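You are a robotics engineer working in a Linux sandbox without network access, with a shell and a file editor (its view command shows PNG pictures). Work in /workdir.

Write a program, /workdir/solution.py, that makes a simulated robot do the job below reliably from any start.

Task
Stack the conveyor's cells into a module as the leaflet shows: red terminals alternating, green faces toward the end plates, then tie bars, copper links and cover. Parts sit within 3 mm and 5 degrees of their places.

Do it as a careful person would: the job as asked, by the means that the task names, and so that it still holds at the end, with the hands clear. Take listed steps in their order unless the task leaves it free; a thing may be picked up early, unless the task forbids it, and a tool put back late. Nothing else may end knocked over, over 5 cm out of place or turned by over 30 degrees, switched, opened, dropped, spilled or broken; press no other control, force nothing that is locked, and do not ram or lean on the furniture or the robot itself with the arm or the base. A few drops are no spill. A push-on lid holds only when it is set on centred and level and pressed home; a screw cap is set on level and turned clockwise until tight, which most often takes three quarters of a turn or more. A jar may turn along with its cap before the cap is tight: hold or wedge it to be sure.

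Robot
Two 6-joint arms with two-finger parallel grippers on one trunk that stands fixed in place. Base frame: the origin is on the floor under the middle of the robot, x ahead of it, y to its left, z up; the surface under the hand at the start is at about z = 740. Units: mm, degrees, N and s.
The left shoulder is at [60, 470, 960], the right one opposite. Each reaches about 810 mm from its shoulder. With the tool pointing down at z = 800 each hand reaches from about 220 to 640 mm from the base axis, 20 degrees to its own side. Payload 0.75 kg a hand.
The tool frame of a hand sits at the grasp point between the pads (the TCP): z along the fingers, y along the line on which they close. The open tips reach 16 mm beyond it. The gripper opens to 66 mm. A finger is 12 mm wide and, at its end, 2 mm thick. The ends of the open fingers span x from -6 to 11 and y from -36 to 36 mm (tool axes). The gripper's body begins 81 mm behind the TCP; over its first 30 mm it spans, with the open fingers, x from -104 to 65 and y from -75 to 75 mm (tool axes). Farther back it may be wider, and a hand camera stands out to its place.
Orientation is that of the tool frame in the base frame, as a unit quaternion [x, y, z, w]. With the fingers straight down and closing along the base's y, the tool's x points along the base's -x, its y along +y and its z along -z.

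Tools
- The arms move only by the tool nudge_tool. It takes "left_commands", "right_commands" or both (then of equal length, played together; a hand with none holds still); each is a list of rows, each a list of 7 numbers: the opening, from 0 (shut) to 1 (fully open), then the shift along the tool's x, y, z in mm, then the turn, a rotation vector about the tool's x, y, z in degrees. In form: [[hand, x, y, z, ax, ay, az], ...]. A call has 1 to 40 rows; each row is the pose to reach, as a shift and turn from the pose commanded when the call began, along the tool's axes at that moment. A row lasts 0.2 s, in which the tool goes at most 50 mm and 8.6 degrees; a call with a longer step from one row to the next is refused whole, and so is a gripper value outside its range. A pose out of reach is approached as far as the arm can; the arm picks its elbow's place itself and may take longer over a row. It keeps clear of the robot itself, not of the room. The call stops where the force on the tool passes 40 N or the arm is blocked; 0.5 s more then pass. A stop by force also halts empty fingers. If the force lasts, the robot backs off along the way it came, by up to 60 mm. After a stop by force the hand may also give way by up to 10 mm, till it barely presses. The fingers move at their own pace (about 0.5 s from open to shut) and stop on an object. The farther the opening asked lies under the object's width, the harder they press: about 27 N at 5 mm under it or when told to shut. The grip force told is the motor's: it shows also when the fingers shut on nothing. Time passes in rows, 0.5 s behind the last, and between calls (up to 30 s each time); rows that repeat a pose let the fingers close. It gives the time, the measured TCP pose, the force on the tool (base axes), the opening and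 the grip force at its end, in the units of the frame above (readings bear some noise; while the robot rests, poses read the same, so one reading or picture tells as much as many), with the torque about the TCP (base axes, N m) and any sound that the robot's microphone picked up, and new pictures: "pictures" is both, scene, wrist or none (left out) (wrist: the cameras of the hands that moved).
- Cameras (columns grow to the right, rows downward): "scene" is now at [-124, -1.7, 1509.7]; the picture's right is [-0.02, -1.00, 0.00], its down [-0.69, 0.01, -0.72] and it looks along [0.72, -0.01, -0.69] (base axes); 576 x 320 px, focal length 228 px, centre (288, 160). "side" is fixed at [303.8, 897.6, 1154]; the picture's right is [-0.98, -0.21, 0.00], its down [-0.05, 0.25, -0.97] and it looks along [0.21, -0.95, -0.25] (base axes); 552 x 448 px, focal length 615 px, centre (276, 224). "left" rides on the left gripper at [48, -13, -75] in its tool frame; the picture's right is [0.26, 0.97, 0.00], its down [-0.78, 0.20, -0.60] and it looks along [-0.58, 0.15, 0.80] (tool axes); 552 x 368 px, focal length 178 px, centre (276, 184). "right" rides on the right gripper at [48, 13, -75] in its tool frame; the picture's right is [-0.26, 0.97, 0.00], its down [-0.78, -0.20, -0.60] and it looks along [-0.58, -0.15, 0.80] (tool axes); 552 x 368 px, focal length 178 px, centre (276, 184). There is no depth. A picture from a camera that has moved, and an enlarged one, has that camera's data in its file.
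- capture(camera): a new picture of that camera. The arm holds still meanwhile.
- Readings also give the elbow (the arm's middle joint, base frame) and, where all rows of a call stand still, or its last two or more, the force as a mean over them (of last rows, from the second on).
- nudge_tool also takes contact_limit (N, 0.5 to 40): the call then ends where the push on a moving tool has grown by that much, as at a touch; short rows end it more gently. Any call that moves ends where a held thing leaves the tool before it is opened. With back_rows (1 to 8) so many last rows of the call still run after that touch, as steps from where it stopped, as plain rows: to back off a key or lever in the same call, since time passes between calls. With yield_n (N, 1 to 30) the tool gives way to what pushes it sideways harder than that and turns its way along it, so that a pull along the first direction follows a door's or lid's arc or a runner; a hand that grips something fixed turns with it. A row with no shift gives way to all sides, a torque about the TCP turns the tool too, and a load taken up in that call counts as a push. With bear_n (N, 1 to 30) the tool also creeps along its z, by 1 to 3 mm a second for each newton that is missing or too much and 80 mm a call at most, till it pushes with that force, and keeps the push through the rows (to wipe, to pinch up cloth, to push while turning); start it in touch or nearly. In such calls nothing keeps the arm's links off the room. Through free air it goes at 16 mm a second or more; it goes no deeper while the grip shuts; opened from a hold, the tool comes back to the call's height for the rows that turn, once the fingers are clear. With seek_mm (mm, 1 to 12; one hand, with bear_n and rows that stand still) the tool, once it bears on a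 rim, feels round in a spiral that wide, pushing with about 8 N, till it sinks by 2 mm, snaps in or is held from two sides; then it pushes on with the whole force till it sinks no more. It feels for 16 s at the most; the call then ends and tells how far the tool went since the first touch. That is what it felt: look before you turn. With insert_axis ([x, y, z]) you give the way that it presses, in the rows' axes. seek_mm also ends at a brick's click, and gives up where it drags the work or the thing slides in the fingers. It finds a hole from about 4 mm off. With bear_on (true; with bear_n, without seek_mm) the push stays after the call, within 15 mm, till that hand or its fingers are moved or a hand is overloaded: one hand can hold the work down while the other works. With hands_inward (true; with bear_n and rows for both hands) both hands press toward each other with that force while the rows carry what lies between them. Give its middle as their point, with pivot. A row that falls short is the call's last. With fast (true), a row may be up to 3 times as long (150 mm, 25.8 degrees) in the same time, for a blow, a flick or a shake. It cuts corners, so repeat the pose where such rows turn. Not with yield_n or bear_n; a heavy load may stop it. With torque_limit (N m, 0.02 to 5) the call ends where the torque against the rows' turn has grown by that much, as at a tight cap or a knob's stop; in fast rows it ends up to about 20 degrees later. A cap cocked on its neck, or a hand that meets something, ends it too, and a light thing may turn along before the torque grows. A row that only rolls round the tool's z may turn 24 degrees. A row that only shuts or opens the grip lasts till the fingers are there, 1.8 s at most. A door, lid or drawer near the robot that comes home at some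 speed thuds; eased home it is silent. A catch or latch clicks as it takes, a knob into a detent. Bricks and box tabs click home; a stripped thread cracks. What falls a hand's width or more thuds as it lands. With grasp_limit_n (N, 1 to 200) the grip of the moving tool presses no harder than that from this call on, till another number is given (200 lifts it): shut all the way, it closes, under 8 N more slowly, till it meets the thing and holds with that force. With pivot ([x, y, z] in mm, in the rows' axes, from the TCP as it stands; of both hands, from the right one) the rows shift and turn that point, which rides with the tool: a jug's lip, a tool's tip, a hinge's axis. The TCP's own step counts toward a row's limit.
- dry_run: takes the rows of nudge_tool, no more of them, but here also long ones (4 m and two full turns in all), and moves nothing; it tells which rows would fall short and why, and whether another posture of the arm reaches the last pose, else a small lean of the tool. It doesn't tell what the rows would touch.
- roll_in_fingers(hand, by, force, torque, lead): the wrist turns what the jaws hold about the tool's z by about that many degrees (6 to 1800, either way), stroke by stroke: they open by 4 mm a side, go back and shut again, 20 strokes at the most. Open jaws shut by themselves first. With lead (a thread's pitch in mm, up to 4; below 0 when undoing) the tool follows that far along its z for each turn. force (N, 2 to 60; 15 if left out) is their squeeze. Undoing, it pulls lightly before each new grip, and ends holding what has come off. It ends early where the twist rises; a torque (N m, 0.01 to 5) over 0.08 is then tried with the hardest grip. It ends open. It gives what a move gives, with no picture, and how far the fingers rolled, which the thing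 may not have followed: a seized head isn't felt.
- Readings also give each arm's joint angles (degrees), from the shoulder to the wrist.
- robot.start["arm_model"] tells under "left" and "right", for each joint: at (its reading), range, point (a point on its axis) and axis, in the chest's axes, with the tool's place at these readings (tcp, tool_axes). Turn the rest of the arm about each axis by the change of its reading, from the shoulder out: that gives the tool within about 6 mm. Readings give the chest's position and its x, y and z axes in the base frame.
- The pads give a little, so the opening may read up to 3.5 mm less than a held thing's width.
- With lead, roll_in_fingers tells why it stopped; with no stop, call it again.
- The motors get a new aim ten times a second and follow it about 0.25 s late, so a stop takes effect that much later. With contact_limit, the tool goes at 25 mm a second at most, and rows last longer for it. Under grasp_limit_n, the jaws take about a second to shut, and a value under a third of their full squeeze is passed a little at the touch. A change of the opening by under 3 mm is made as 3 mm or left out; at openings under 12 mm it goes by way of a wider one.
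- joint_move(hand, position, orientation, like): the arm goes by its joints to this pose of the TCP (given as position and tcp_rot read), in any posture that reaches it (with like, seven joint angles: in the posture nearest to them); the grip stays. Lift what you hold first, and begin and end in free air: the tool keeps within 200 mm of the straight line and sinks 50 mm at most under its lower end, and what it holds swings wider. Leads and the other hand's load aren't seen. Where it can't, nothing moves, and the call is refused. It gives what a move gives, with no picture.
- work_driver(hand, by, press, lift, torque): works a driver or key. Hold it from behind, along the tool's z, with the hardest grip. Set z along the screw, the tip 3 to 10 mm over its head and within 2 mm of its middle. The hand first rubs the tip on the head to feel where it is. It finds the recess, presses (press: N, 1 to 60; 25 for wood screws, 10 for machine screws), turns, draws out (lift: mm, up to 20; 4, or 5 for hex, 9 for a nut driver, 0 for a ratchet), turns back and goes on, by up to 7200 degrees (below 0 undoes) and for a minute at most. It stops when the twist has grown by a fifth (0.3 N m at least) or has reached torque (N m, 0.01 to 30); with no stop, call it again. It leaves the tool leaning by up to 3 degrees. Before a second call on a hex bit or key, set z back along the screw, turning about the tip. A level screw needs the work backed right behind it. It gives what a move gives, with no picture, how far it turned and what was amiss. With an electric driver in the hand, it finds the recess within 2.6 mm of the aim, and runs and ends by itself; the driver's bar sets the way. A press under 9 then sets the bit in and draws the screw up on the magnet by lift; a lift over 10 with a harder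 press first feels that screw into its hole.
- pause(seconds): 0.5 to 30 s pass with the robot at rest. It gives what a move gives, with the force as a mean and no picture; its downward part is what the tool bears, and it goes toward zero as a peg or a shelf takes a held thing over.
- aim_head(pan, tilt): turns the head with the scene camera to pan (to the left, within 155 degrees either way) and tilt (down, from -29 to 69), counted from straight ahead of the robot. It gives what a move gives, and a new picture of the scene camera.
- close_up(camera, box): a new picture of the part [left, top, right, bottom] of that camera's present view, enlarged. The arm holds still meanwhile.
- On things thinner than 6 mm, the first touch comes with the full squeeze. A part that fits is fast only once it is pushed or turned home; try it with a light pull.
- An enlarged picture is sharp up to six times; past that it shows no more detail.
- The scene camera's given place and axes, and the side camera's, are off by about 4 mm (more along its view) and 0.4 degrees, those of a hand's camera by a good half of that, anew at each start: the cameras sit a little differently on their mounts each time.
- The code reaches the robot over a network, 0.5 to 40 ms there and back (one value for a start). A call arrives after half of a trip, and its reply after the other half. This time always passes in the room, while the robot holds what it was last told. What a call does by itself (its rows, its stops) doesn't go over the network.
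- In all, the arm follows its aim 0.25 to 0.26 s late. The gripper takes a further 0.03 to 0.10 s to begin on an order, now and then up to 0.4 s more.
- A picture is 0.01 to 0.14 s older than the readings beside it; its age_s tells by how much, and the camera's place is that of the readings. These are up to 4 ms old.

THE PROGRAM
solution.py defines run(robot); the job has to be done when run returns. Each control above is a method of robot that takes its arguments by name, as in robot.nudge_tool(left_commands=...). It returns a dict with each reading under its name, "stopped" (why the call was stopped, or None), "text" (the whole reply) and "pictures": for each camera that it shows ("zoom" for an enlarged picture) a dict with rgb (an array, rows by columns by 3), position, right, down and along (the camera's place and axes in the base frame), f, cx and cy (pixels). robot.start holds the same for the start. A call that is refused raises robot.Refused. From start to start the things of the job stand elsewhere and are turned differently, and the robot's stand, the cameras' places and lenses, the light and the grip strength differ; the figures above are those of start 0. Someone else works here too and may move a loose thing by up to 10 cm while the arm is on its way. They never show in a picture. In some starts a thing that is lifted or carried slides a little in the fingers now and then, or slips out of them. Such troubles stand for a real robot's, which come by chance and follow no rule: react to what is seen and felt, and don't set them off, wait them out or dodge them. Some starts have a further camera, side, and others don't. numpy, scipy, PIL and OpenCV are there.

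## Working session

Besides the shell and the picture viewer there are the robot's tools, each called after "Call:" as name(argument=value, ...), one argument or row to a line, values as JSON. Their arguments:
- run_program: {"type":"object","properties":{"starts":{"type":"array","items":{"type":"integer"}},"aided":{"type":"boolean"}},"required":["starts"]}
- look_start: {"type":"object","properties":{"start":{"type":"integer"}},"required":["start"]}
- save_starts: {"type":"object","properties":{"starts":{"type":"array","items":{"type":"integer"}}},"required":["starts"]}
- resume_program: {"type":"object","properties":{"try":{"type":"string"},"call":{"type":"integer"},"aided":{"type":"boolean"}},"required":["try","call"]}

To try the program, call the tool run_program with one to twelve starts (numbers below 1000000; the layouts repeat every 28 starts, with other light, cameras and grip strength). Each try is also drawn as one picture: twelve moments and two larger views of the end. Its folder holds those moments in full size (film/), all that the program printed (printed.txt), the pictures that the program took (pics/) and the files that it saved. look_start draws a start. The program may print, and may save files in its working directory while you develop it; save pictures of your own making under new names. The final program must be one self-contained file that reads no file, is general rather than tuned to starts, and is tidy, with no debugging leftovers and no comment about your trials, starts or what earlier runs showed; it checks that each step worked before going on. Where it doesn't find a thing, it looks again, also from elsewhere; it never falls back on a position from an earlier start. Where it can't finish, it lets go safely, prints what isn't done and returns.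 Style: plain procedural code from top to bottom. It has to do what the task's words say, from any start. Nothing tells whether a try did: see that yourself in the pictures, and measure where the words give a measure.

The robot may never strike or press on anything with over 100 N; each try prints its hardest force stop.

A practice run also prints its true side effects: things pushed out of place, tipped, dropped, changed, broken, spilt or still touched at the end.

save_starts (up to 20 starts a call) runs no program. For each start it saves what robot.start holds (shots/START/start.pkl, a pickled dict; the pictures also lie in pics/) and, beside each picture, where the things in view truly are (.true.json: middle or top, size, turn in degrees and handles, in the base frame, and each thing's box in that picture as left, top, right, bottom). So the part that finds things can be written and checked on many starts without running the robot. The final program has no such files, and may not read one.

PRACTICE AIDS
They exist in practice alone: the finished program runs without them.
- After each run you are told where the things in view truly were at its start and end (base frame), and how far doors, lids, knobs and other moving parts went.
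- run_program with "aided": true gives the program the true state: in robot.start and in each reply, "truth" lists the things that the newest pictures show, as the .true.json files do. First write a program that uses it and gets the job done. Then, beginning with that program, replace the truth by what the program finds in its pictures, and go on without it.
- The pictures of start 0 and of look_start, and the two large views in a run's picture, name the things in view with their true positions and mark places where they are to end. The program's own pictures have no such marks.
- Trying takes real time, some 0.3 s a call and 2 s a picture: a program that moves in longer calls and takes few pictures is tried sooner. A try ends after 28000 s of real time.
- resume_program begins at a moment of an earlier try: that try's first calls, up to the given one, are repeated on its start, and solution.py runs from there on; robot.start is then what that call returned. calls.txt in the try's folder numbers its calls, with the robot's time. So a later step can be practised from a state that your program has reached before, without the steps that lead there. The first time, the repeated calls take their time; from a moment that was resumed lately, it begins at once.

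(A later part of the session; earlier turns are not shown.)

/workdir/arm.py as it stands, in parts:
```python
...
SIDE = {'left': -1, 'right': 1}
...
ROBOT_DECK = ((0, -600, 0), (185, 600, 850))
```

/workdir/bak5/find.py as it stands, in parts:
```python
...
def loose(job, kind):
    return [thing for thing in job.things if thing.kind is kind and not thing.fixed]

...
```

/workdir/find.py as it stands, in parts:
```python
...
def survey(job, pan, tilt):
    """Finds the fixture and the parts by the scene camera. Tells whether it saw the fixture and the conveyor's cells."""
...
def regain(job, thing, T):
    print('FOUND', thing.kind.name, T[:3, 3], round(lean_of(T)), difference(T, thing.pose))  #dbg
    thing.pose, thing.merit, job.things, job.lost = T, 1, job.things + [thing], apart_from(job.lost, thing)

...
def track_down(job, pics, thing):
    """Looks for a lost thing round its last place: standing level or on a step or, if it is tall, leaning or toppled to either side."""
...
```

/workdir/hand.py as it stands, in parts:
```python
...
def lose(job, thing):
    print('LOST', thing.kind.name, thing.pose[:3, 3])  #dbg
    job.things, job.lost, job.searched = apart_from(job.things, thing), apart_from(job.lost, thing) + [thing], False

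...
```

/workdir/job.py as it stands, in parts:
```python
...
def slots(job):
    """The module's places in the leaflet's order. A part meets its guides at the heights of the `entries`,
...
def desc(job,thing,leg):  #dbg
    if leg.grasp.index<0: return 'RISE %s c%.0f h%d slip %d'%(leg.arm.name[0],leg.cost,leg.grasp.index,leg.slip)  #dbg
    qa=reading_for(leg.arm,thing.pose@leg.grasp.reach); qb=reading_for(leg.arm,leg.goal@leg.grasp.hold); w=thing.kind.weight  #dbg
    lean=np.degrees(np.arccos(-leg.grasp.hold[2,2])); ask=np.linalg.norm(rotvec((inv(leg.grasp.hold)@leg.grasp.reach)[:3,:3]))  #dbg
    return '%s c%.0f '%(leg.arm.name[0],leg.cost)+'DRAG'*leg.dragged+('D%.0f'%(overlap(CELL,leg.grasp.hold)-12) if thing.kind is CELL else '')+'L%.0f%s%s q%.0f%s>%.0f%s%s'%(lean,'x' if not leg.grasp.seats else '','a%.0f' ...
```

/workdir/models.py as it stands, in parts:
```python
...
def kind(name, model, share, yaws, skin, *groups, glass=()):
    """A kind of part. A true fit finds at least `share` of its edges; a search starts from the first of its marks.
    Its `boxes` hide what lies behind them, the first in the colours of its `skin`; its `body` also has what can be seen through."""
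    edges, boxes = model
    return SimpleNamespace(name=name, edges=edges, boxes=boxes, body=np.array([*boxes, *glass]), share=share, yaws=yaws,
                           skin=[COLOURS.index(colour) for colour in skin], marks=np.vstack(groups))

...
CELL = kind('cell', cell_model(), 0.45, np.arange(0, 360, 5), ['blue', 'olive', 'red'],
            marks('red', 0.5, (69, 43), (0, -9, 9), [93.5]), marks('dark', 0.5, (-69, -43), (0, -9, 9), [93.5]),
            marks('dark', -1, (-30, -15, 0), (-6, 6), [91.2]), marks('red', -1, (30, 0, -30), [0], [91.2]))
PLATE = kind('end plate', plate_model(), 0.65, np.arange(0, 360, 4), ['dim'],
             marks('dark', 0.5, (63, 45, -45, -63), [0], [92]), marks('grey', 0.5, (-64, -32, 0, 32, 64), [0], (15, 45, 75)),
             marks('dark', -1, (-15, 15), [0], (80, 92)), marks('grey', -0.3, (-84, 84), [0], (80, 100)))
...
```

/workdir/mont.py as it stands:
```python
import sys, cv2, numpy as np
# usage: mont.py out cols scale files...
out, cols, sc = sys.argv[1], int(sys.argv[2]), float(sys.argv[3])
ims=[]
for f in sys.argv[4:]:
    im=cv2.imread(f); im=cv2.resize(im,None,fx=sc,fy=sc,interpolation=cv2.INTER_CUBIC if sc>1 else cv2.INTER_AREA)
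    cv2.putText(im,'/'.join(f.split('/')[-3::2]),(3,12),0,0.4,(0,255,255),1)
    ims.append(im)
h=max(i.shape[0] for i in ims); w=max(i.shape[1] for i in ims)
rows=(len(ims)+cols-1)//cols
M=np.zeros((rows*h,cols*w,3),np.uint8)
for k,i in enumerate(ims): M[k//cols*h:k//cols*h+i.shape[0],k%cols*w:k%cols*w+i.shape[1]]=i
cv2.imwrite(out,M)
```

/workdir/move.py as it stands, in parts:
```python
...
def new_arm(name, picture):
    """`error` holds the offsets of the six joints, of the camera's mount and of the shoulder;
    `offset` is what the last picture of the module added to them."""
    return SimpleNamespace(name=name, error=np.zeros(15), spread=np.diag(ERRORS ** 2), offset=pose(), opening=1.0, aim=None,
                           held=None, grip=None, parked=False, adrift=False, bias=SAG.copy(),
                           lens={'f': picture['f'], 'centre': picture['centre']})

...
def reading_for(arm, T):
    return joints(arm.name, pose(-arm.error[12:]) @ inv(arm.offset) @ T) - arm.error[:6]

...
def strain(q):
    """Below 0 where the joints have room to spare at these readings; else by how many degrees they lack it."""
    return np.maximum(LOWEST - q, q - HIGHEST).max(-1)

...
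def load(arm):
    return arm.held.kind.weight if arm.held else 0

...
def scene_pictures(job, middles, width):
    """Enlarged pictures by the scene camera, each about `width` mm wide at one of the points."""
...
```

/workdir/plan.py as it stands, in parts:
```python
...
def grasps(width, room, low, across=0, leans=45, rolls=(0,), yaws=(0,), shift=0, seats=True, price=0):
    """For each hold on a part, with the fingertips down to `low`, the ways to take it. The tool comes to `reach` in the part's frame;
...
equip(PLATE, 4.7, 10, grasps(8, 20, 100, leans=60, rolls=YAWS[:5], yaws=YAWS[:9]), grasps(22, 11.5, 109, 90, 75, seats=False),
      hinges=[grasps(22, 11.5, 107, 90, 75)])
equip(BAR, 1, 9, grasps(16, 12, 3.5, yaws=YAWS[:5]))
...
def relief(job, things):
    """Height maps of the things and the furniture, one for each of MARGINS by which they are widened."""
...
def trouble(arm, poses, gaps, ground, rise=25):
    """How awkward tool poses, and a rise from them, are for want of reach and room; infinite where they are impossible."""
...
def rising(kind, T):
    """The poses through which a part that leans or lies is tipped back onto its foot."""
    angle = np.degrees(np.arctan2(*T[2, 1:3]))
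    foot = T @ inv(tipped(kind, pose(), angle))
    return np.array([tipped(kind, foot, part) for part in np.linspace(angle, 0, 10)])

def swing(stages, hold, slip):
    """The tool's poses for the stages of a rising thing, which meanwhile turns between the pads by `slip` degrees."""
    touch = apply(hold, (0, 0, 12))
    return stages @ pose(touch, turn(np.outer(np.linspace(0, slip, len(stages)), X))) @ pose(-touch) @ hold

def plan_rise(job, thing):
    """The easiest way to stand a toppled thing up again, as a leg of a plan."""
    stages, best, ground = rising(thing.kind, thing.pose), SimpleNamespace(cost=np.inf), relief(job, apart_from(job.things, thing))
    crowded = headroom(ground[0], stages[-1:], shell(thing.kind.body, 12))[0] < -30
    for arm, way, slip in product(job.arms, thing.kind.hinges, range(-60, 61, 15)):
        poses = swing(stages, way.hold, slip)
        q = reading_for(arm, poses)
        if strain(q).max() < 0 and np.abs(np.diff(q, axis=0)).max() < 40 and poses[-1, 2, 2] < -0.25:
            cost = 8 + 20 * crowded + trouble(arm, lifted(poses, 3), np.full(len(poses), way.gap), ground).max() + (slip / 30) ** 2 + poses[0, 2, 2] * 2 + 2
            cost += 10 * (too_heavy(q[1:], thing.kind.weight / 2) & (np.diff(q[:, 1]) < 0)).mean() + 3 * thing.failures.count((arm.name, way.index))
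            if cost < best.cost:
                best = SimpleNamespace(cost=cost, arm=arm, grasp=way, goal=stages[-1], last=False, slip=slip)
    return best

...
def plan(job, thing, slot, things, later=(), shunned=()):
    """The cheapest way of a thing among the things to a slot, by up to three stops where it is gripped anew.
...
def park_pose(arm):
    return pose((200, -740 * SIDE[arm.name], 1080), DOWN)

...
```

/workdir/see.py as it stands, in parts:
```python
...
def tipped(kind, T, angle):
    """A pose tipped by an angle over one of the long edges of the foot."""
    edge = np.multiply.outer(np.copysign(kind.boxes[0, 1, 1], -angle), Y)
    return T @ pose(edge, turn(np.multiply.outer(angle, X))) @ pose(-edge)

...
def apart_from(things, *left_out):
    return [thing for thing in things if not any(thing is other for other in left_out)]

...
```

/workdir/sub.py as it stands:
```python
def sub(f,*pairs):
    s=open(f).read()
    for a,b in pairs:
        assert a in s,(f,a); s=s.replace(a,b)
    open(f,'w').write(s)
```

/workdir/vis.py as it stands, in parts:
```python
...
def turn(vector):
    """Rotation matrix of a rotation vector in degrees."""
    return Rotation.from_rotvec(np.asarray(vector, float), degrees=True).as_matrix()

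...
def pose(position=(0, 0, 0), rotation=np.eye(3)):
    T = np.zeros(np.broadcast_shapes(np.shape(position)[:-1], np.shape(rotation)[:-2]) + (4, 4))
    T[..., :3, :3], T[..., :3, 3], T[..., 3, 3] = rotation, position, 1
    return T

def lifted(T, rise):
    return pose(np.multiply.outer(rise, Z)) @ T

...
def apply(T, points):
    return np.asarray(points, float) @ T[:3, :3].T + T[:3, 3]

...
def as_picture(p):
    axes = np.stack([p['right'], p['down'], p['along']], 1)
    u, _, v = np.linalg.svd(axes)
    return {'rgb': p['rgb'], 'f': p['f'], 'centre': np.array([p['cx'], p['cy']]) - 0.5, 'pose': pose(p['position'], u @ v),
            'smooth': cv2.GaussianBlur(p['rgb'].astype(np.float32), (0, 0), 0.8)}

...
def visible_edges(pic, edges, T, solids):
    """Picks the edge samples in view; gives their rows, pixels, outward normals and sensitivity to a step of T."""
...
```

View /workdir/tmp/m1.png

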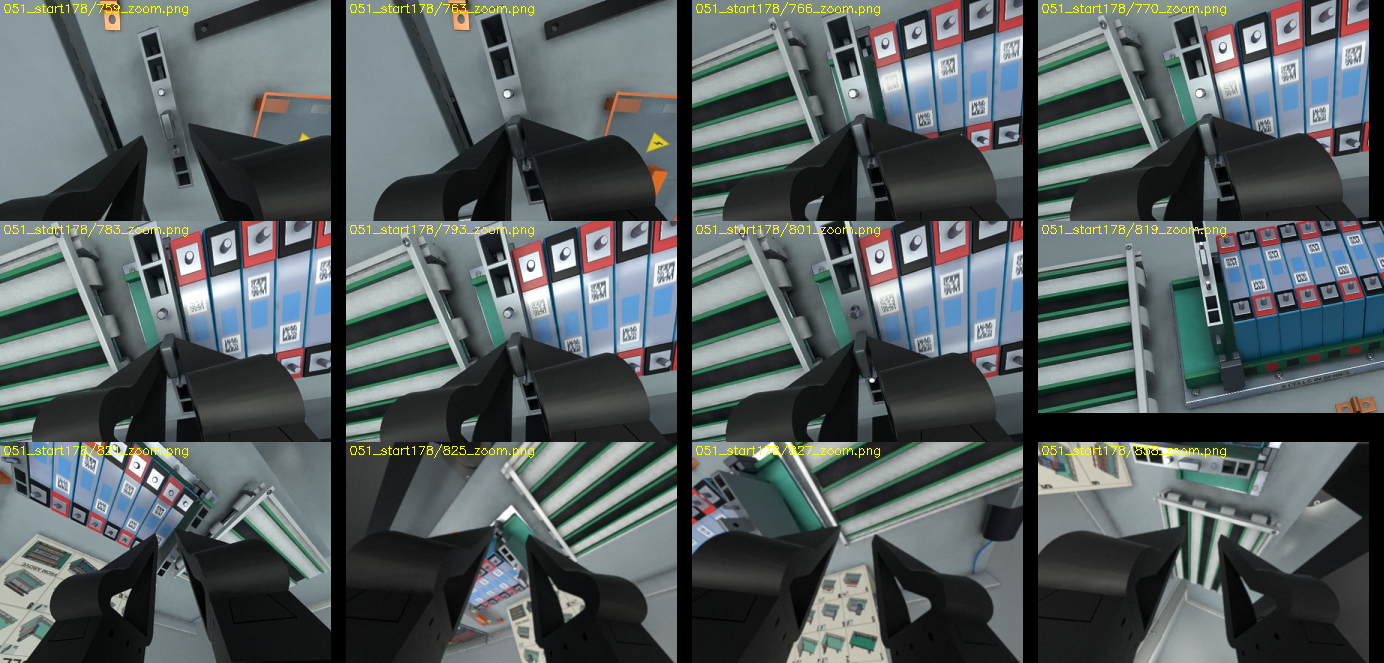

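```bash
cd /workdir && cat > rp.py <<'EOF'
import sys,glob,json,os,pickle,time
import numpy as np, cv2
from job import *
np.set_printoptions(suppress=True,precision=2,linewidth=200)
def rd(run,name):
    f='runs/%s/pics/%s'%(run,name); d=json.load(open(f+'.json')); d['rgb']=cv2.imread(f+'.png')[...,::-1].copy(); return d
class R:
    Refused=KeyError
    def __init__(s,run,names): s.run,s.names=run,list(names)
    def aim_head(s,**k): return {'pictures':{'scene':rd(s.run,s.names.pop(0))}}
    def close_up(s,**k): return {'pictures':{'zoom':rd(s.run,s.names.pop(0))}}
def make(run):
    names=sorted((os.path.basename(f)[:-4] for f in glob.glob('runs/%s/pics/*.png'%run)),key=lambda n:int(n.split('_')[0]))
    names=[n for n in names if not n.startswith('000')]
    arms=[new_arm(h,as_picture(rd(run,'000_'+h))) for h in SIDE]
    job=SimpleNamespace(robot=R(run,names),arms=arms,things=[],furniture=[(pose(),np.array([ROBOT_DECK]))],stack=[],misses=[])
    assert survey(job,-14,48); job.slots=slots(job); job.searched=True
    return job
def spics(job,run,names):
    job.robot=R(run,names); return scene_pictures(job,[job.base.pose[:3,3]]*len(names),450)
def case(n):
    run='051_start%d'%n; job=make(run)
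    plates=sorted(loose(job,PLATE),key=lambda p:p.pose[1,3])
    if n==176:
        p=plates[1]; p.pose=pose((430,-180,764),turn(88*Z)); p.merit=1; lose(job,p); pics=spics(job,run,['105_zoom','106_zoom','107_zoom','108_zoom'])
    else:
        cells=loose(job,CELL); cells=[c for c in cells if c.green][:1]+[c for c in cells if not c.green]+[c for c in cells if c.green][1:]
        for t,s in zip([plates[0]]+cells,job.slots): t.pose=t.home=s.homes[0]; t.fixed=True; job.stack.append(t)
        p=plates[1]; p.pose=lifted(job.slots[9].homes[0],22); p.merit=1; lose(job,p); pics=spics(job,run,['816_zoom','817_zoom','818_zoom','819_zoom'])
    return job,p,pics
def draw(pic,kind,Ts,f):
    im=pic['rgb'][...,::-1].copy(); im=cv2.resize(im,None,fx=2,fy=2)
    for T,c in zip(Ts,[(0,0,255),(0,255,0),(255,0,255)]):
        _,uv,_,_=visible_edges(pic,kind.edges,T,[(T,kind.boxes)])
        for u in uv: cv2.circle(im,tuple(((u+.25)*2).astype(int).tolist()),1,c,-1)
    cv2.imwrite(f,im)
if __name__=='__main__':
    n=int(sys.argv[1]); job,p,pics=case(n); t=time.time(); track_down(job,pics,p); print(n,time.time()-t,len(job.lost),p.pose, apply(p.pose,(0,0,62)))
    draw(pics[3],PLATE,[p.pose],'tmp/d%d.png'%n)
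EOF
grep -n -A22 "^def track_down" find.py; (OMP_NUM_THREADS=1 python3 rp.py 176 > tmp/o176 2>&1 & OMP_NUM_THREADS=1 python3 rp.py 178 > tmp/o178 2>&1; wait); cat tmp/o176 tmp/o178; python3 mont.py tmp/m1.png 1 1 tmp/d176.png tmp/d178.png
```

```text
128:def track_down(job, pics, thing):
129-    """Looks for a lost thing round its last place: standing level or on a step or, if it is tall, leaning or toppled to either side."""
130-    kind, others, ground = thing.kind, solids(job.things), cv2.erode(relief(job, job.things)[0], np.ones((11, 11)))
131-    bare, below, finds = [unexplained(pic, kind, others[1:]) for pic in pics], upright(thing.pose, level_under(job, thing.pose)), []
132-    places = [resting_place(pics, bare, kind, below, *ranges, ground) for ranges in ATTITUDES[:None if kind.hinges else 2]]
133-    starts = [(upright(T, level_under(job, T)), 0.3, size) for T, size in ((below, 20), (places[0], 8))]
134-    starts += [(T, 5, 6) for T in [below, thing.pose] + places[:6]] + [(T, 0.5, 8) for T in places[6:]]
135-    for start, play, size in starts:
136-        T = best_fit(pics, looks(kind, start, thing.green), start, spread((size, size, play), play, size), others)[0]
137-        fits = [fit(pics, looks(kind, T, thing.green), T, spread((3, 3, play / 2), play / 2, 2), others) for T in (T, T @ pose(rotation=turn(180 * Z)))]
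138-        T, share, _ = max(fits, key=lambda result: result[1] + 0.1 * (looks(kind, result[0], thing.green) is GREEN_FACE_UP))
139-        sunk = np.clip(level_under(job, T) - T[2, 3] - 2, 0, 8)
140-        share += 0.07 * (play < 1) + 0.15 * (kind is CELL) * marking(pics, kind, T[None])[0] - 0.03 * sunk - discredit(job, kind, T)
141-        finds.append((share, coverage(bare, kind, T[None])[0], T))
142-        print('  trace', play, np.round(finds[-1][:2], 2), T[:3, 3].round(), T[2, :2], start[:3, 3].round(), start[2, :2], coverage(bare, kind, start[None]), marking(pics, kind, start[None]))  #dbg
143-    fullest = max(0.4, *(covered for _, covered, _ in finds))
144-    merit, T = max(((share * min(covered / fullest + 0.3, 1), T) for share, covered, T in finds), key=lambda find: find[0])
145-    job.trace = merit, T  #dbg
146-    if merit > max(kind.share, 0.55) + 0.05 and not any(other.kind is kind and same(kind, other.pose, T) for other in job.things):
147-        regain(job, thing, T if lean_of(T) > 2 else upright(T, T[2, 3]))
148-
149-def recognise(job, pics):
150-    """Gives the lost parts the places at which the pictures show new things of their kinds."""
Traceback (most recent call last):
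  File "/workdir/rp.py", line 38, in <module>
    n=int(sys.argv[1]); job,p,pics=case(n); t=time.time(); track_down(job,pics,p); print(n,time.time()-t,len(job.lost),p.pose, apply(p.pose,(0,0,62)))
                                   ~~~~^^^
  File "/workdir/rp.py", line 22, in case
    run='051_start%d'%n; job=make(run)
                             ~~~~^^^^^
  File "/workdir/rp.py", line 17, in make
    assert survey(job,-14,48); job.slots=slots(job); job.searched=True
           ~~~~~~^^^^^^^^^^^^
  File "/workdir/find.py", line 72, in survey
    pics = scene_pictures(job, [base.pose[:3, 3] + (0, 15, 20)], 450)
  File "/workdir/move.py", line 247, in scene_pictures
    keep('scene', pic, things=[(t.kind.name, t.pose) for t in job.things])  #dbg
    ^^^^
NameError: name 'keep' is not defined
Traceback (most recent call last):
  File "/workdir/rp.py", line 38, in <module>
    n=int(sys.argv[1]); job,p,pics=case(n); t=time.time(); track_down(job,pics,p); print(n,time.time()-t,len(job.lost),p.pose, apply(p.pose,(0,0,62)))
                                   ~~~~^^^
  File "/workdir/rp.py", line 22, in case
    run='051_start%d'%n; job=make(run)
                             ~~~~^^^^^
  File "/workdir/rp.py", line 17, in make
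    assert survey(job,-14,48); job.slots=slots(job); job.searched=True
           ~~~~~~^^^^^^^^^^^^
  File "/workdir/find.py", line 72, in survey
    pics = scene_pictures(job, [base.pose[:3, 3] + (0, 15, 20)], 450)
  File "/workdir/move.py", line 247, in scene_pictures
    keep('scene', pic, things=[(t.kind.name, t.pose) for t in job.things])  #dbg
    ^^^^
NameError: name 'keep' is not defined
[ WARN:0@0.010] global loadsave.cpp:275 findDecoder imread_('tmp/d176.png'): can't open/read file: check file path/integrity
Traceback (most recent call last):
  File "/workdir/mont.py", line 6, in <module>
    im=cv2.imread(f); im=cv2.resize(im,None,fx=sc,fy=sc,interpolation=cv2.INTER_CUBIC if sc>1 else cv2.INTER_AREA)
                         ~~~~~~~~~~^^^^^^^^^^^^^^^^^^^^^^^^^^^^^^^^^^^^^^^^^^^^^^^^^^^^^^^^^^^^^^^^^^^^^^^^^^^^^^^
cv2.error: OpenCV(4.12.0) /io/opencv/modules/imgproc/src/resize.cpp:4208: error: (-215:Assertion failed) !ssize.empty() in function 'resize'
```

View /workdir/tmp/m1.png

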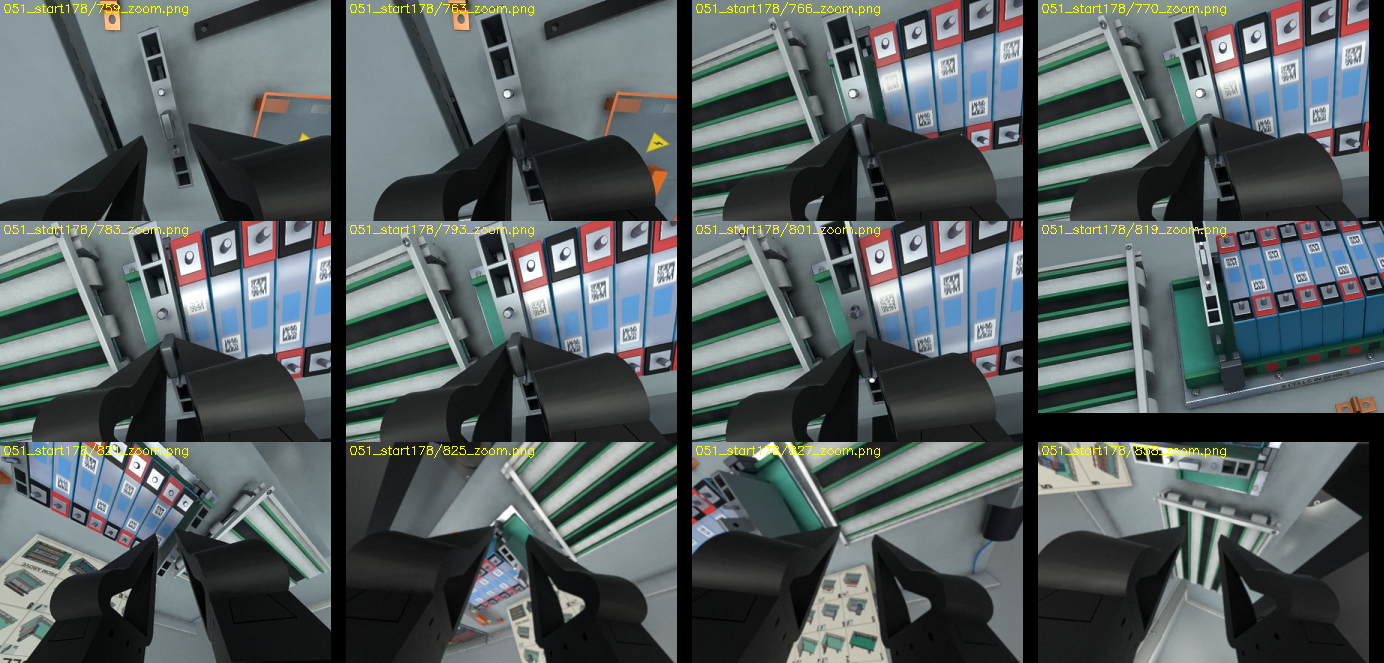

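```bash
cd /workdir && sed -i 's/^from job import \*/import builtins; builtins.keep=lambda *a,**k:None; builtins.mark=builtins.keep; builtins.LOG=[]\nfrom job import */' rp.py; (OMP_NUM_THREADS=1 python3 rp.py 176 > tmp/o176 2>&1 & OMP_NUM_THREADS=1 python3 rp.py 178 > tmp/o178 2>&1; wait); tail -22 tmp/o176; tail -22 tmp/o178; python3 mont.py tmp/m1.png 1 1 tmp/d176.png tmp/d178.png
```

```text
end plate 2
cover 1
tie bar 2
copper link 7
table [[-190.0, -558.0], [230.0, 607.0]] green [0.0, 0.0, 0.0, 0.0, 0.0, 0.0, 1.0, 1.0]
LOST end plate [ 430. -180.  764.]
  trace 0.3 [ 0.46 -0.19] [ 369. -175.  764.] [ 0. -0.] [ 430. -180.  764.] [0. 0.] [-0.31] [0.]
  trace 0.3 [ 0.55 -0.08] [ 325. -180.  740.] [ 0. -0.] [ 342. -169.  740.] [0. 0.] [0.33] [0.]
  trace 5 [ 0.41 -0.65] [ 451. -167.  749.] [0.01 0.64] [ 430. -180.  764.] [0. 0.] [-0.31] [0.]
  trace 5 [ 0.41 -0.65] [ 451. -167.  749.] [0.01 0.64] [ 430. -180.  764.] [0. 0.] [-0.31] [0.]
  trace 5 [0.58 0.17] [ 351. -176.  748.] [ 0.02 -0.3 ] [ 342. -169.  740.] [0. 0.] [0.33] [0.]
  trace 5 [0.54 0.17] [ 353. -188.  745.] [-0.09 -0.3 ] [ 340. -184.  758.] [-0.03  0.  ] [0.34] [0.]
  trace 5 [0.55 0.15] [ 353. -173.  748.] [ 0.06 -0.33] [ 346. -174.  755.] [ 0.01 -0.14] [0.35] [0.1]
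  trace 5 [0.5  0.14] [ 342. -177.  744.] [ 0.06 -0.12] [ 342. -193.  746.] [-0.07  0.14] [0.32] [0.]
  trace 5 [0.58 0.22] [ 351. -174.  787.] [0.37 0.73] [ 358. -178.  788.] [-0.32 -0.9 ] [0.35] [0.]
  trace 5 [0.63 0.05] [ 537. -204.  826.] [-0.2  -0.93] [ 546. -190.  836.] [0.34 0.85] [0.18] [-0.]
  trace 0.5 [ 0.62 -0.17] [ 423. -188.  773.] [-0. -1.] [ 389. -191.  773.] [ 0. -1.] [0.16] [0.]
  trace 0.5 [0.67 0.1 ] [ 613. -135.  842.] [-0.  1.] [ 601. -136.  842.] [0. 1.] [0.38] [-0.]
176 24.40776228904724 1 [[   0.03   -1.      0.    430.  ]
 [   1.      0.03    0.   -180.  ]
 [   0.      0.      1.    764.  ]
 [   0.      0.      0.      1.  ]] [ 430. -180.  826.]
end plate 2
cover 1
tie bar 2
copper link 7
table [[-190.0, -557.0], [230.0, 607.0]] green [0.0, 0.0, 0.0, 0.0, 0.0, 0.0, 1.0, 1.0]
LOST end plate [456.64 -21.39 786.  ]
  trace 0.3 [0.87 0.07] [464. -14. 764.] [ 0.01 -0.01] [457. -21. 764.] [0. 0.] [0.07] [-0.03]
  trace 0.3 [0.43 0.25] [421.  50. 740.] [0. 0.] [426.  48. 740.] [0. 0.] [0.23] [0.25]
  trace 5 [0.82 0.08] [457. -15. 777.] [-0.04  0.02] [457. -21. 764.] [0. 0.] [0.07] [-0.03]
  trace 5 [0.94 0.05] [473. -14. 795.] [-0.26  0.01] [457. -21. 786.] [0. 0.] [0.07] [0.]
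  trace 5 [0.43 0.21] [412.  52. 807.] [ 0.03 -0.12] [426.  48. 798.] [0. 0.] [0.41] [0.3]
  trace 5 [0.54 0.1 ] [341.   4. 791.] [ 0.53 -0.47] [345.  10. 790.] [-0.68  0.  ] [0.47] [0.2]
  trace 5 [0.56 0.56] [410.   2. 785.] [ 0.32 -0.67] [408.  -1. 773.] [ 0.16 -0.74] [0.6] [0.09]
  trace 5 [0.46 0.46] [360.  50. 811.] [-0.31 -0.66] [361.  37. 801.] [0.21 0.74] [0.67] [0.08]
  trace 5 [0.49 0.64] [395. -16. 823.] [ 0.03 -0.95] [387. -18. 815.] [ 0.2  -0.94] [0.83] [0.13]
  trace 5 [0.54 0.51] [414.  69. 799.] [-0.21 -0.96] [399.  59. 789.] [0.31 0.94] [0.8] [0.]
  trace 0.5 [0.61 0.32] [433.  -9. 773.] [ 0.01 -1.  ] [431. -34. 773.] [ 0. -1.] [0.74] [-0.]
  trace 0.5 [0.6  0.46] [392.  77. 819.] [-0.01 -1.  ] [406.  70. 819.] [0. 1.] [0.77] [-0.]
178 23.409281969070435 1 [[  1.    -0.     0.   456.64]
 [  0.     1.     0.   -21.39]
 [  0.     0.     1.   786.  ]
 [  0.     0.     0.     1.  ]] [456.64 -21.39 848.  ]
```

View /workdir/tmp/m1.png

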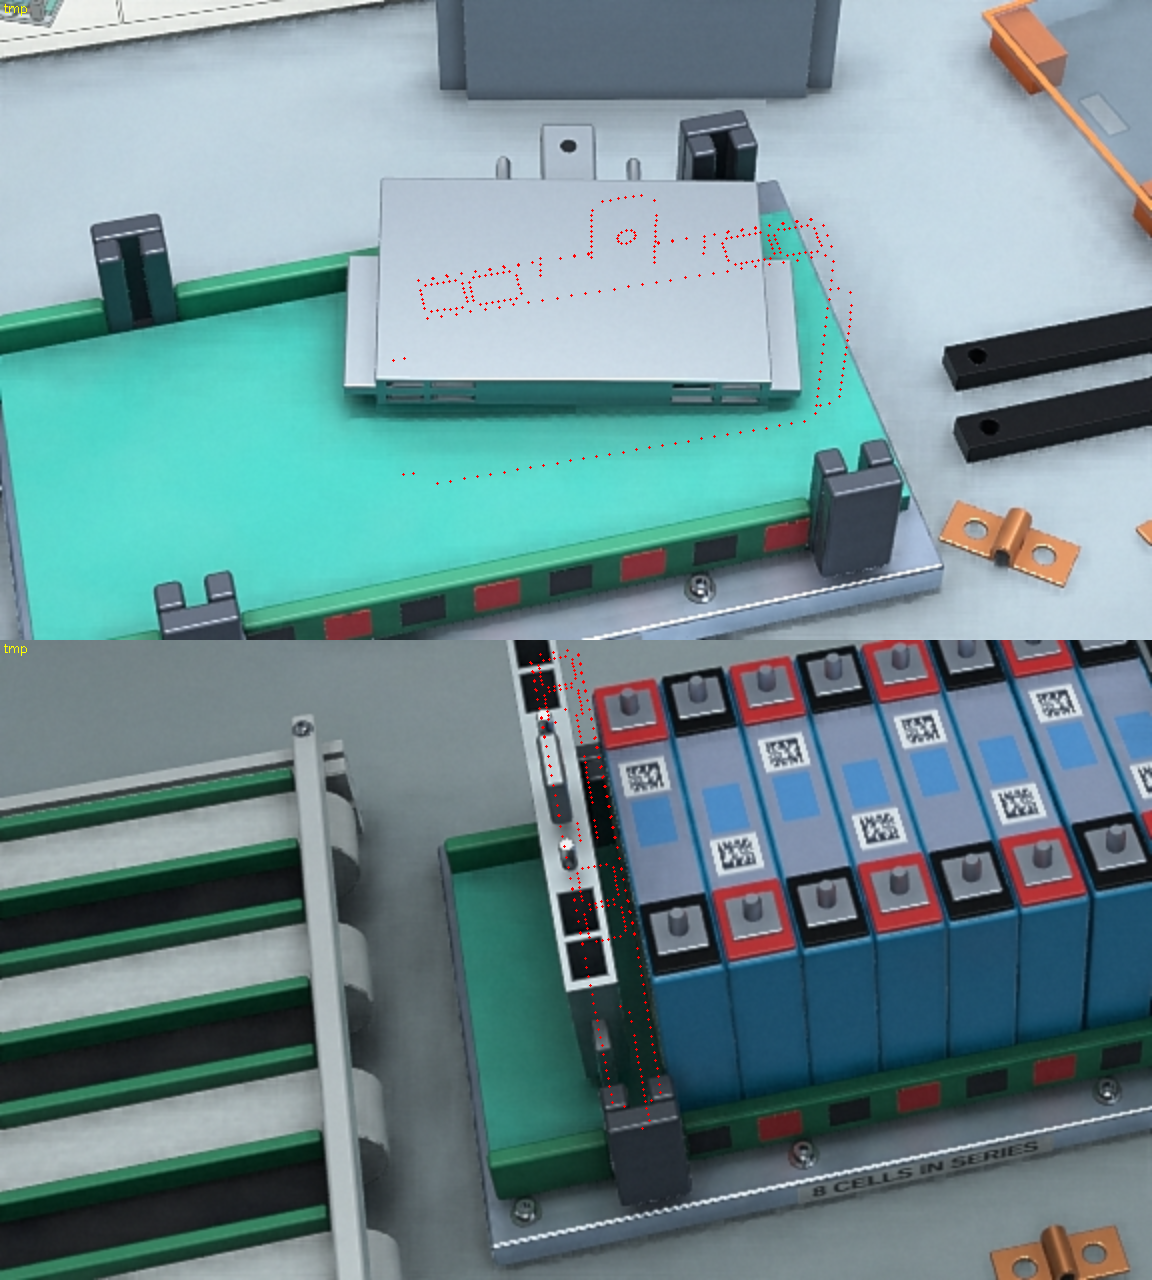

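```bash
cd /workdir && cat > tmp/t.py <<'EOF'
from sub import sub
sub('find.py',
("""standing level or on a step or, if it is tall, leaning or toppled to either side.\"\"\"""",
 """standing level or on a step or, if it is tall, leaning or toppled to either side.
    A plate mirrors the light and so may not show its colour; it is also known by its edges alone.\"\"\""""),
("""[(T, 0.5, 8) for T in places[6:]]
""","""[(T, 0.5, 8) for T in places[6:]]
    if kind is PLATE:
        starts += [(tipped(kind, below, angle), play, 14) for angle, play in ((-90, 0.5), (90, 0.5), (-80, 5), (80, 5))]
"""),
("""    merit, T = max(((share * min(covered / fullest + 0.3, 1), T) for share, covered, T in finds), key=lambda find: find[0])
""","""    merits = [share * (1 if kind is PLATE and share > 0.85 else min(covered / fullest + 0.3, 1)) for share, covered, _ in finds]
    merit, T = max(merits), finds[np.argmax(merits)][2]
"""))
sub('rp.py',("""    draw(pics[3],PLATE,[p.pose],'tmp/d%d.png'%n)""","""    draw(pics[3],PLATE,[p.pose],'tmp/d%d.png'%n)
    for a in job.arms: a.q=reading_for(a,park_pose(a)); a.gap=66
    slot=job.slots[len(job.stack)]; slot.mates=[]
    t=time.time(); leg=plan_rise(job,p) if abs(p.pose[2,1])>0.2 else plan(job,p,slot,job.things)
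    print(time.time()-t, leg.cost, leg.cost<np.inf and desc(job,p,leg))
    p.pose=p.pose; pickle.dump(p.pose,open('tmp/p%d.pkl'%n,'wb'))"""))
EOF
PYTHONPATH=. python3 tmp/t.py; (OMP_NUM_THREADS=1 python3 rp.py 176 > tmp/o176 2>&1 & OMP_NUM_THREADS=1 python3 rp.py 178 > tmp/o178 2>&1; wait); tail -11 tmp/o176; tail -11 tmp/o178; python3 mont.py tmp/m1.png 1 0.8 tmp/d176.png tmp/d178.png
```

```text
  trace 0.5 [0.67 0.1 ] [ 613. -135.  842.] [-0.  1.] [ 601. -136.  842.] [0. 1.] [0.38] [-0.]
  trace 0.5 [ 0.62 -0.17] [ 424. -188.  773.] [-0. -1.] [ 421. -180.  773.] [ 0. -1.] [-0.21] [-0.]
  trace 0.5 [ 0.91 -0.88] [ 459. -169.  773.] [0. 1.] [ 439. -180.  773.] [0. 1.] [-0.63] [0.]
  trace 5 [ 0.57 -0.2 ] [ 420. -187.  774.] [0.08 1.  ] [ 423. -180.  773.] [ 0.   -0.98] [-0.13] [-0.02]
  trace 5 [ 0.87 -0.75] [ 448. -167.  773.] [0.03 0.99] [ 437. -180.  773.] [0.   0.98] [-0.64] [0.]
FOUND end plate [ 458.71 -169.29  773.46] 89 [28.71 10.71  9.46 12.53 88.6  -9.17]
176 28.97616481781006 0 [[   0.24   -0.01    0.97  458.71]
 [   0.97   -0.     -0.24 -169.29]
 [   0.      1.      0.01  773.46]
 [   0.      0.      0.      1.  ]] [ 518.9  -184.14  774.16]
0.12968897819519043 inf False
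  trace 0.5 [0.6  0.46] [392.  77. 819.] [-0.01 -1.  ] [406.  70. 819.] [0. 1.] [0.77] [-0.]
  trace 0.5 [0.58 0.37] [462.  -0. 773.] [-0.01 -1.  ] [457. -12. 773.] [ 0. -1.] [0.42] [0.]
  trace 0.5 [0.68 0.32] [433. -17. 773.] [0. 1.] [457. -30. 773.] [0. 1.] [0.] [-0.]
  trace 5 [0.26 0.66] [439. -32. 773.] [ 0.18 -0.97] [457. -14. 773.] [ 0.   -0.98] [0.53] [0.]
  trace 5 [0.71 0.2 ] [435. -23. 775.] [0.08 1.  ] [457. -29. 773.] [0.   0.98] [0.] [-0.]
FOUND end plate [473.47 -14.39 795.33] 15 [ 16.83   6.99   9.33 -23.7    0.94 177.85]
178 26.40534234046936 0 [[ -0.97  -0.01  -0.26 473.47]
 [  0.01  -1.     0.01 -14.39]
 [ -0.26   0.01   0.97 795.33]
 [  0.     0.     0.     1.  ]] [457.24 -13.67 855.16]
0.2315967082977295 6.482794441858434 r c6 L23 q40>45H
```

View /workdir/tmp/m1.png

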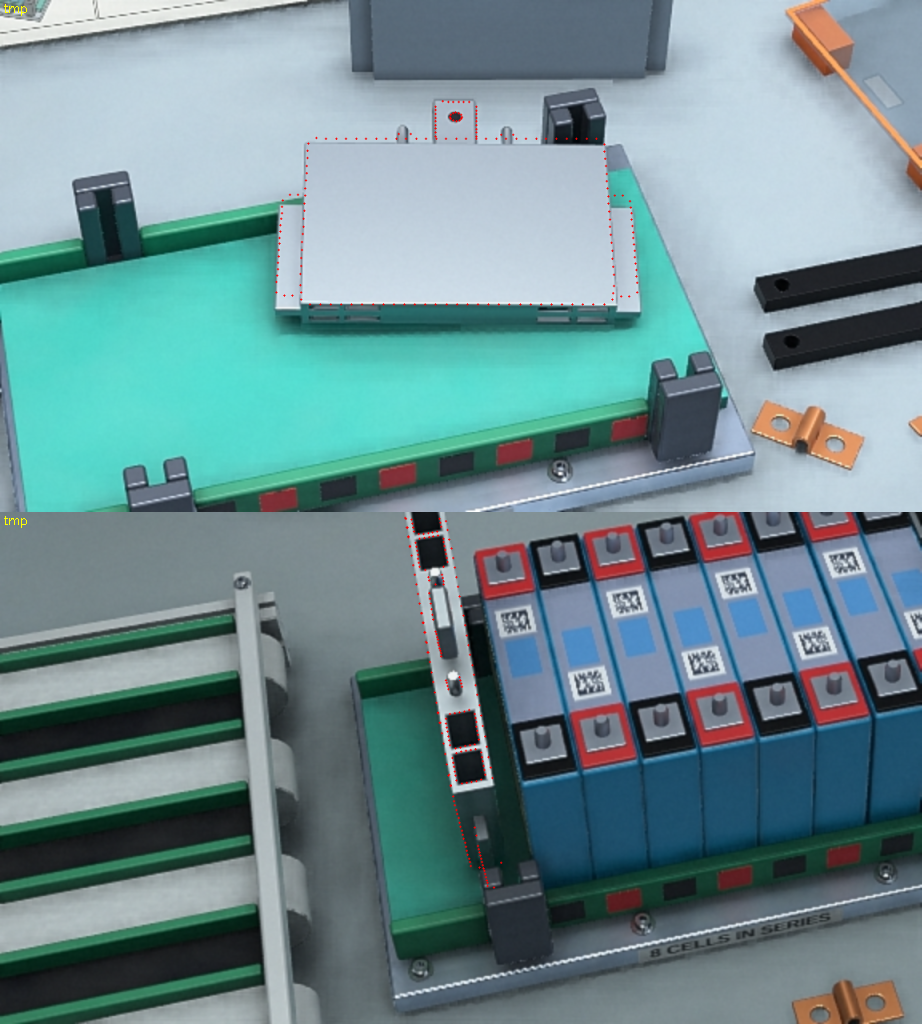

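```bash
cd /workdir && cat > rp2.py <<'EOF'
from rp import *
job,p,pics=case(176); regain(job,p,pickle.load(open('tmp/p176.pkl','rb')))
for a in job.arms: a.q=reading_for(a,park_pose(a)); a.gap=66
other=[t for t in loose(job,PLATE) if t is not p][0]
def why(job):
    stages,ground=rising(PLATE,p.pose),relief(job,apart_from(job.things,p)); n=0
    for arm,way,slip in product(job.arms,PLATE.hinges,range(-60,61,15)):
        poses=swing(stages,way.hold,slip); q=reading_for(arm,poses)
        if poses[-1,2,2]<-0.25 and strain(q).max()<12:
            print(arm.name,way.index,slip,'strain %.0f'%strain(q).max(),'jump %.0f'%np.abs(np.diff(q,axis=0)).max(),poses[0,:3,2],poses[-1,:3,2],trouble(arm,lifted(poses,3),np.full(len(poses),way.gap),ground)[[0,3,6,9]]); n+=1
    print(n)
why(job)
job.things=apart_from(job.things,other); print(plan_rise(job,p).cost)
print(job.furniture[1][1][2:4], job.base.pose[:3,3])
EOF
OMP_NUM_THREADS=1 python3 rp2.py | tail -50
```

```text
cell 8
end plate 2
cover 1
tie bar 2
copper link 7
table [[-190.0, -558.0], [230.0, 607.0]] green [0.0, 0.0, 0.0, 0.0, 0.0, 0.0, 1.0, 1.0]
LOST end plate [ 430. -180.  764.]
FOUND end plate [ 458.71 -169.29  773.46] 89 [28.71 10.71  9.46 12.53 88.6  -9.17]
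0
inf
[[[ 240. -220.    0.]
  [ 270.  320.    0.]]

 [[ 250. -220.    0.]
  [ 280.  320.   15.]]] [ 451.03 -132.19  740.  ]
```

```bash
cd /workdir && cat > tmp/t.py <<'EOF'
from sub import sub
sub('plan.py',("hinges=[grasps(22, 11.5, 107, 90, 75)])","hinges=[grasps(22, 11.5, 107, 90, 90)])"),
("    for arm, way, slip in product(job.arms, thing.kind.hinges, range(-60, 61, 15)):","    for arm, way, slip in product(job.arms, thing.kind.hinges, range(-90, 91, 15) if thing.kind is PLATE else range(-60, 61, 15)):"))
sub('rp2.py',("range(-60,61,15)","range(-90,91,15)"),("why(job)\njob","why(job); leg=plan_rise(job,p); print(leg.cost,leg.cost<99 and desc(job,p,leg))\njob"))
EOF
PYTHONPATH=. python3 tmp/t.py; OMP_NUM_THREADS=1 python3 rp2.py | tail -50; cat exp_j.py | head -60; cat build.py
```

```text
cell 8
end plate 2
cover 1
tie bar 2
copper link 7
table [[-190.0, -558.0], [230.0, 607.0]] green [0.0, 0.0, 0.0, 0.0, 0.0, 0.0, 1.0, 1.0]
LOST end plate [ 430. -180.  764.]
FOUND end plate [ 458.71 -169.29  773.46] 89 [28.71 10.71  9.46 12.53 88.6  -9.17]
right -24 15 strain 3 jump 18 [-0.11  0.03 -0.99] [ 0.9  -0.22 -0.38] [inf  0.  0.  0.]
right -24 30 strain 3 jump 16 [-0.11  0.03 -0.99] [ 0.77 -0.19 -0.61] [inf  0.  0.  0.]
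right -24 45 strain 3 jump 13 [-0.11  0.03 -0.99] [ 0.59 -0.14 -0.79] [inf  0.  0.  0.]
right -24 60 strain 3 jump 9 [-0.11  0.03 -0.99] [ 0.37 -0.09 -0.92] [inf  0.  0.  0.]
right -24 75 strain 3 jump 6 [-0.11  0.03 -0.99] [ 0.13 -0.03 -0.99] [ inf 0.04 0.   0.  ]
right -24 90 strain 3 jump 5 [-0.11  0.03 -0.99] [-0.13  0.04 -0.99] [ inf 1.15 0.   0.  ]
right -25 15 strain -7 jump 16 [ 0.01  0.   -1.  ] [ 0.94 -0.23 -0.26] [inf  0.  0.  0.]
right -25 30 strain -7 jump 13 [ 0.01  0.   -1.  ] [ 0.84 -0.21 -0.5 ] [inf  0.  0.  0.]
right -25 45 strain -7 jump 10 [ 0.01  0.   -1.  ] [ 0.69 -0.17 -0.71] [inf  0.  0.  0.]
right -25 60 strain -7 jump 8 [ 0.01  0.   -1.  ] [ 0.49 -0.12 -0.87] [inf  0.  0.  0.]
right -25 75 strain -7 jump 5 [ 0.01  0.   -1.  ] [ 0.25 -0.06 -0.97] [inf  0.  0.  0.]
right -25 90 strain -7 jump 4 [ 0.01  0.   -1.  ] [ 0.  0. -1.] [inf  0.  0.  0.]
right -49 15 strain 3 jump 18 [-0.11  0.03 -0.99] [ 0.9  -0.22 -0.38] [inf  0.  0.  0.]
right -49 30 strain 3 jump 16 [-0.11  0.03 -0.99] [ 0.77 -0.19 -0.61] [inf  0.  0.  0.]
right -49 45 strain 3 jump 13 [-0.11  0.03 -0.99] [ 0.59 -0.14 -0.79] [inf  0.  0.  0.]
right -49 60 strain 3 jump 9 [-0.11  0.03 -0.99] [ 0.37 -0.09 -0.92] [inf  0.  0.  0.]
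right -49 75 strain 3 jump 6 [-0.11  0.03 -0.99] [ 0.13 -0.03 -0.99] [ inf 0.04 0.   0.  ]
right -49 90 strain 3 jump 5 [-0.11  0.03 -0.99] [-0.13  0.04 -0.99] [ inf 1.15 0.   0.  ]
right -50 15 strain -7 jump 16 [ 0.01  0.   -1.  ] [ 0.94 -0.23 -0.26] [1.39 0.   0.   0.  ]
right -50 30 strain -7 jump 13 [ 0.01  0.   -1.  ] [ 0.84 -0.21 -0.5 ] [1.39 0.   0.   0.  ]
right -50 45 strain -7 jump 10 [ 0.01  0.   -1.  ] [ 0.69 -0.17 -0.71] [1.39 0.   0.   0.  ]
right -50 60 strain -7 jump 8 [ 0.01  0.   -1.  ] [ 0.49 -0.12 -0.87] [1.39 0.   0.   0.  ]
right -50 75 strain -7 jump 5 [ 0.01  0.   -1.  ] [ 0.25 -0.06 -0.97] [1.39 0.   0.   0.  ]
right -50 90 strain -7 jump 4 [ 0.01  0.   -1.  ] [ 0.  0. -1.] [1.39 0.   0.   0.  ]
24
9.638678263371462 RISE r c10 h-50 slip 15
8.638678263371462
[[[ 240. -220.    0.]
  [ 270.  320.    0.]]

 [[ 250. -220.    0.]
  [ 280.  320.   15.]]] [ 451.03 -132.19  740.  ]
def topple(job, thing, home, shift, yaw, angle):
    arm, ground = job.arms[0], relief(job, apart_from(job.things, thing))
    ways = [w for w in CELL.grasps if overlap(CELL, w.hold) < 45]
    costs = trouble(arm, thing.pose @ np.array([w.reach for w in ways]), np.array([w.gap for w in ways]), ground) + [w.cost for w in ways]
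    print('TOPPLE', costs.min(), shift, yaw, angle)
    make_room(job, arm)
    take(job, arm, thing, ways[costs.argmin()])
    if home[:3, 0] @ thing.pose[:3, 0] < 0: home = home @ pose(rotation=turn(180 * Z))
    goal = moved(home, np.r_[shift, 0, 9, 0, 0, yaw])
    glide(job, arm, lifted(goal, 15) @ inv(arm.grip))
    angle *= -np.sign(goal[0, 1])      # positive: toward +x
    glide(job, arm, lifted(tipped(thing.kind, goal, angle), -1) @ inv(arm.grip), learn=False)
    arm.held = None
    set_gap(job, arm, 34)
    glide(job, arm, backed(tool(arm), 40), backed(lifted(tool(arm), 60), 70), learn=False)
    thing.pose = lifted(goal, 20)
    lose(job, thing); search(job)

def recover(job, label, cell):
    mark(job, label)
    cell.failures = []
    for _ in range(4):
        print('STATE', cell.pose[:3, 3].round().tolist(), round(lean_of(cell.pose)), cell.pose[0, 0].round(2), len(job.lost))
        if not raise_fallen(job): break
    return not job.lost and lean_of(cell.pose) < 12

def go_on(job):
    rng = np.random.default_rng(int(abs(job.base.pose[1, 3]) * 10))
    front = sorted(loose(job, CELL), key=lambda c: c.pose[1, 3])[:4]; front.sort(key=lambda c: c.pose[0, 3])
    A, home = front[1], front[1].pose.copy()
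    leg = plan(job, front[0], job.slots[1], job.things, [job.base], [obstacle([job.conveyor + [[0], [90]]], job.base.pose)])
    if leg.cost < np.inf: transfer(job, front[0], leg)
    if front[0].pose[2, 3] > 780: return
    for k in range(2):
        attempt(topple, job, A, home, rng.uniform(-2, 20), rng.uniform(-3, 3), -22)
        if not recover(job, 'flat%d' % k, A): return
    leg = plan(job, A, job.slots[2], job.things)
    if leg.cost < np.inf: attempt(take, job, leg.arm, A, leg.grasp); put_aside(job, leg.arm)
    for arm in job.arms: attempt(park, job, arm)
"""build.py [-final] [-resume runs/NNN_startS label] files...  -> solution.py"""
import sys,re,pickle,base64,zlib
args=sys.argv[1:]; final='-final' in args; args=[a for a in args if a!='-final']; state=''
if '-resume' in args:
    i=args.index('-resume'); run,label=args[i+1:i+3]; del args[i:i+3]
    marks=pickle.load(open(run+'/marks.pkl','rb')); calls,blob=marks[label]
    state='RESUME=(%d,%r)\n'%(calls,base64.b64encode(zlib.compress(blob))); print('resume at call',calls)
out=[]
for f in args:
    lines=[l for l in open(f) if not re.match(r'from (vis|arm|models|body|see|move|plan|task|hand|find|job) import',l)]
    out.append(''.join(l for l in lines if not(final and '#dbg' in l)))
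if not final: out.append((state or 'RESUME=None\n')+open('harness.py').read())
open('solution.py','w').write('\n'.join(out))
```

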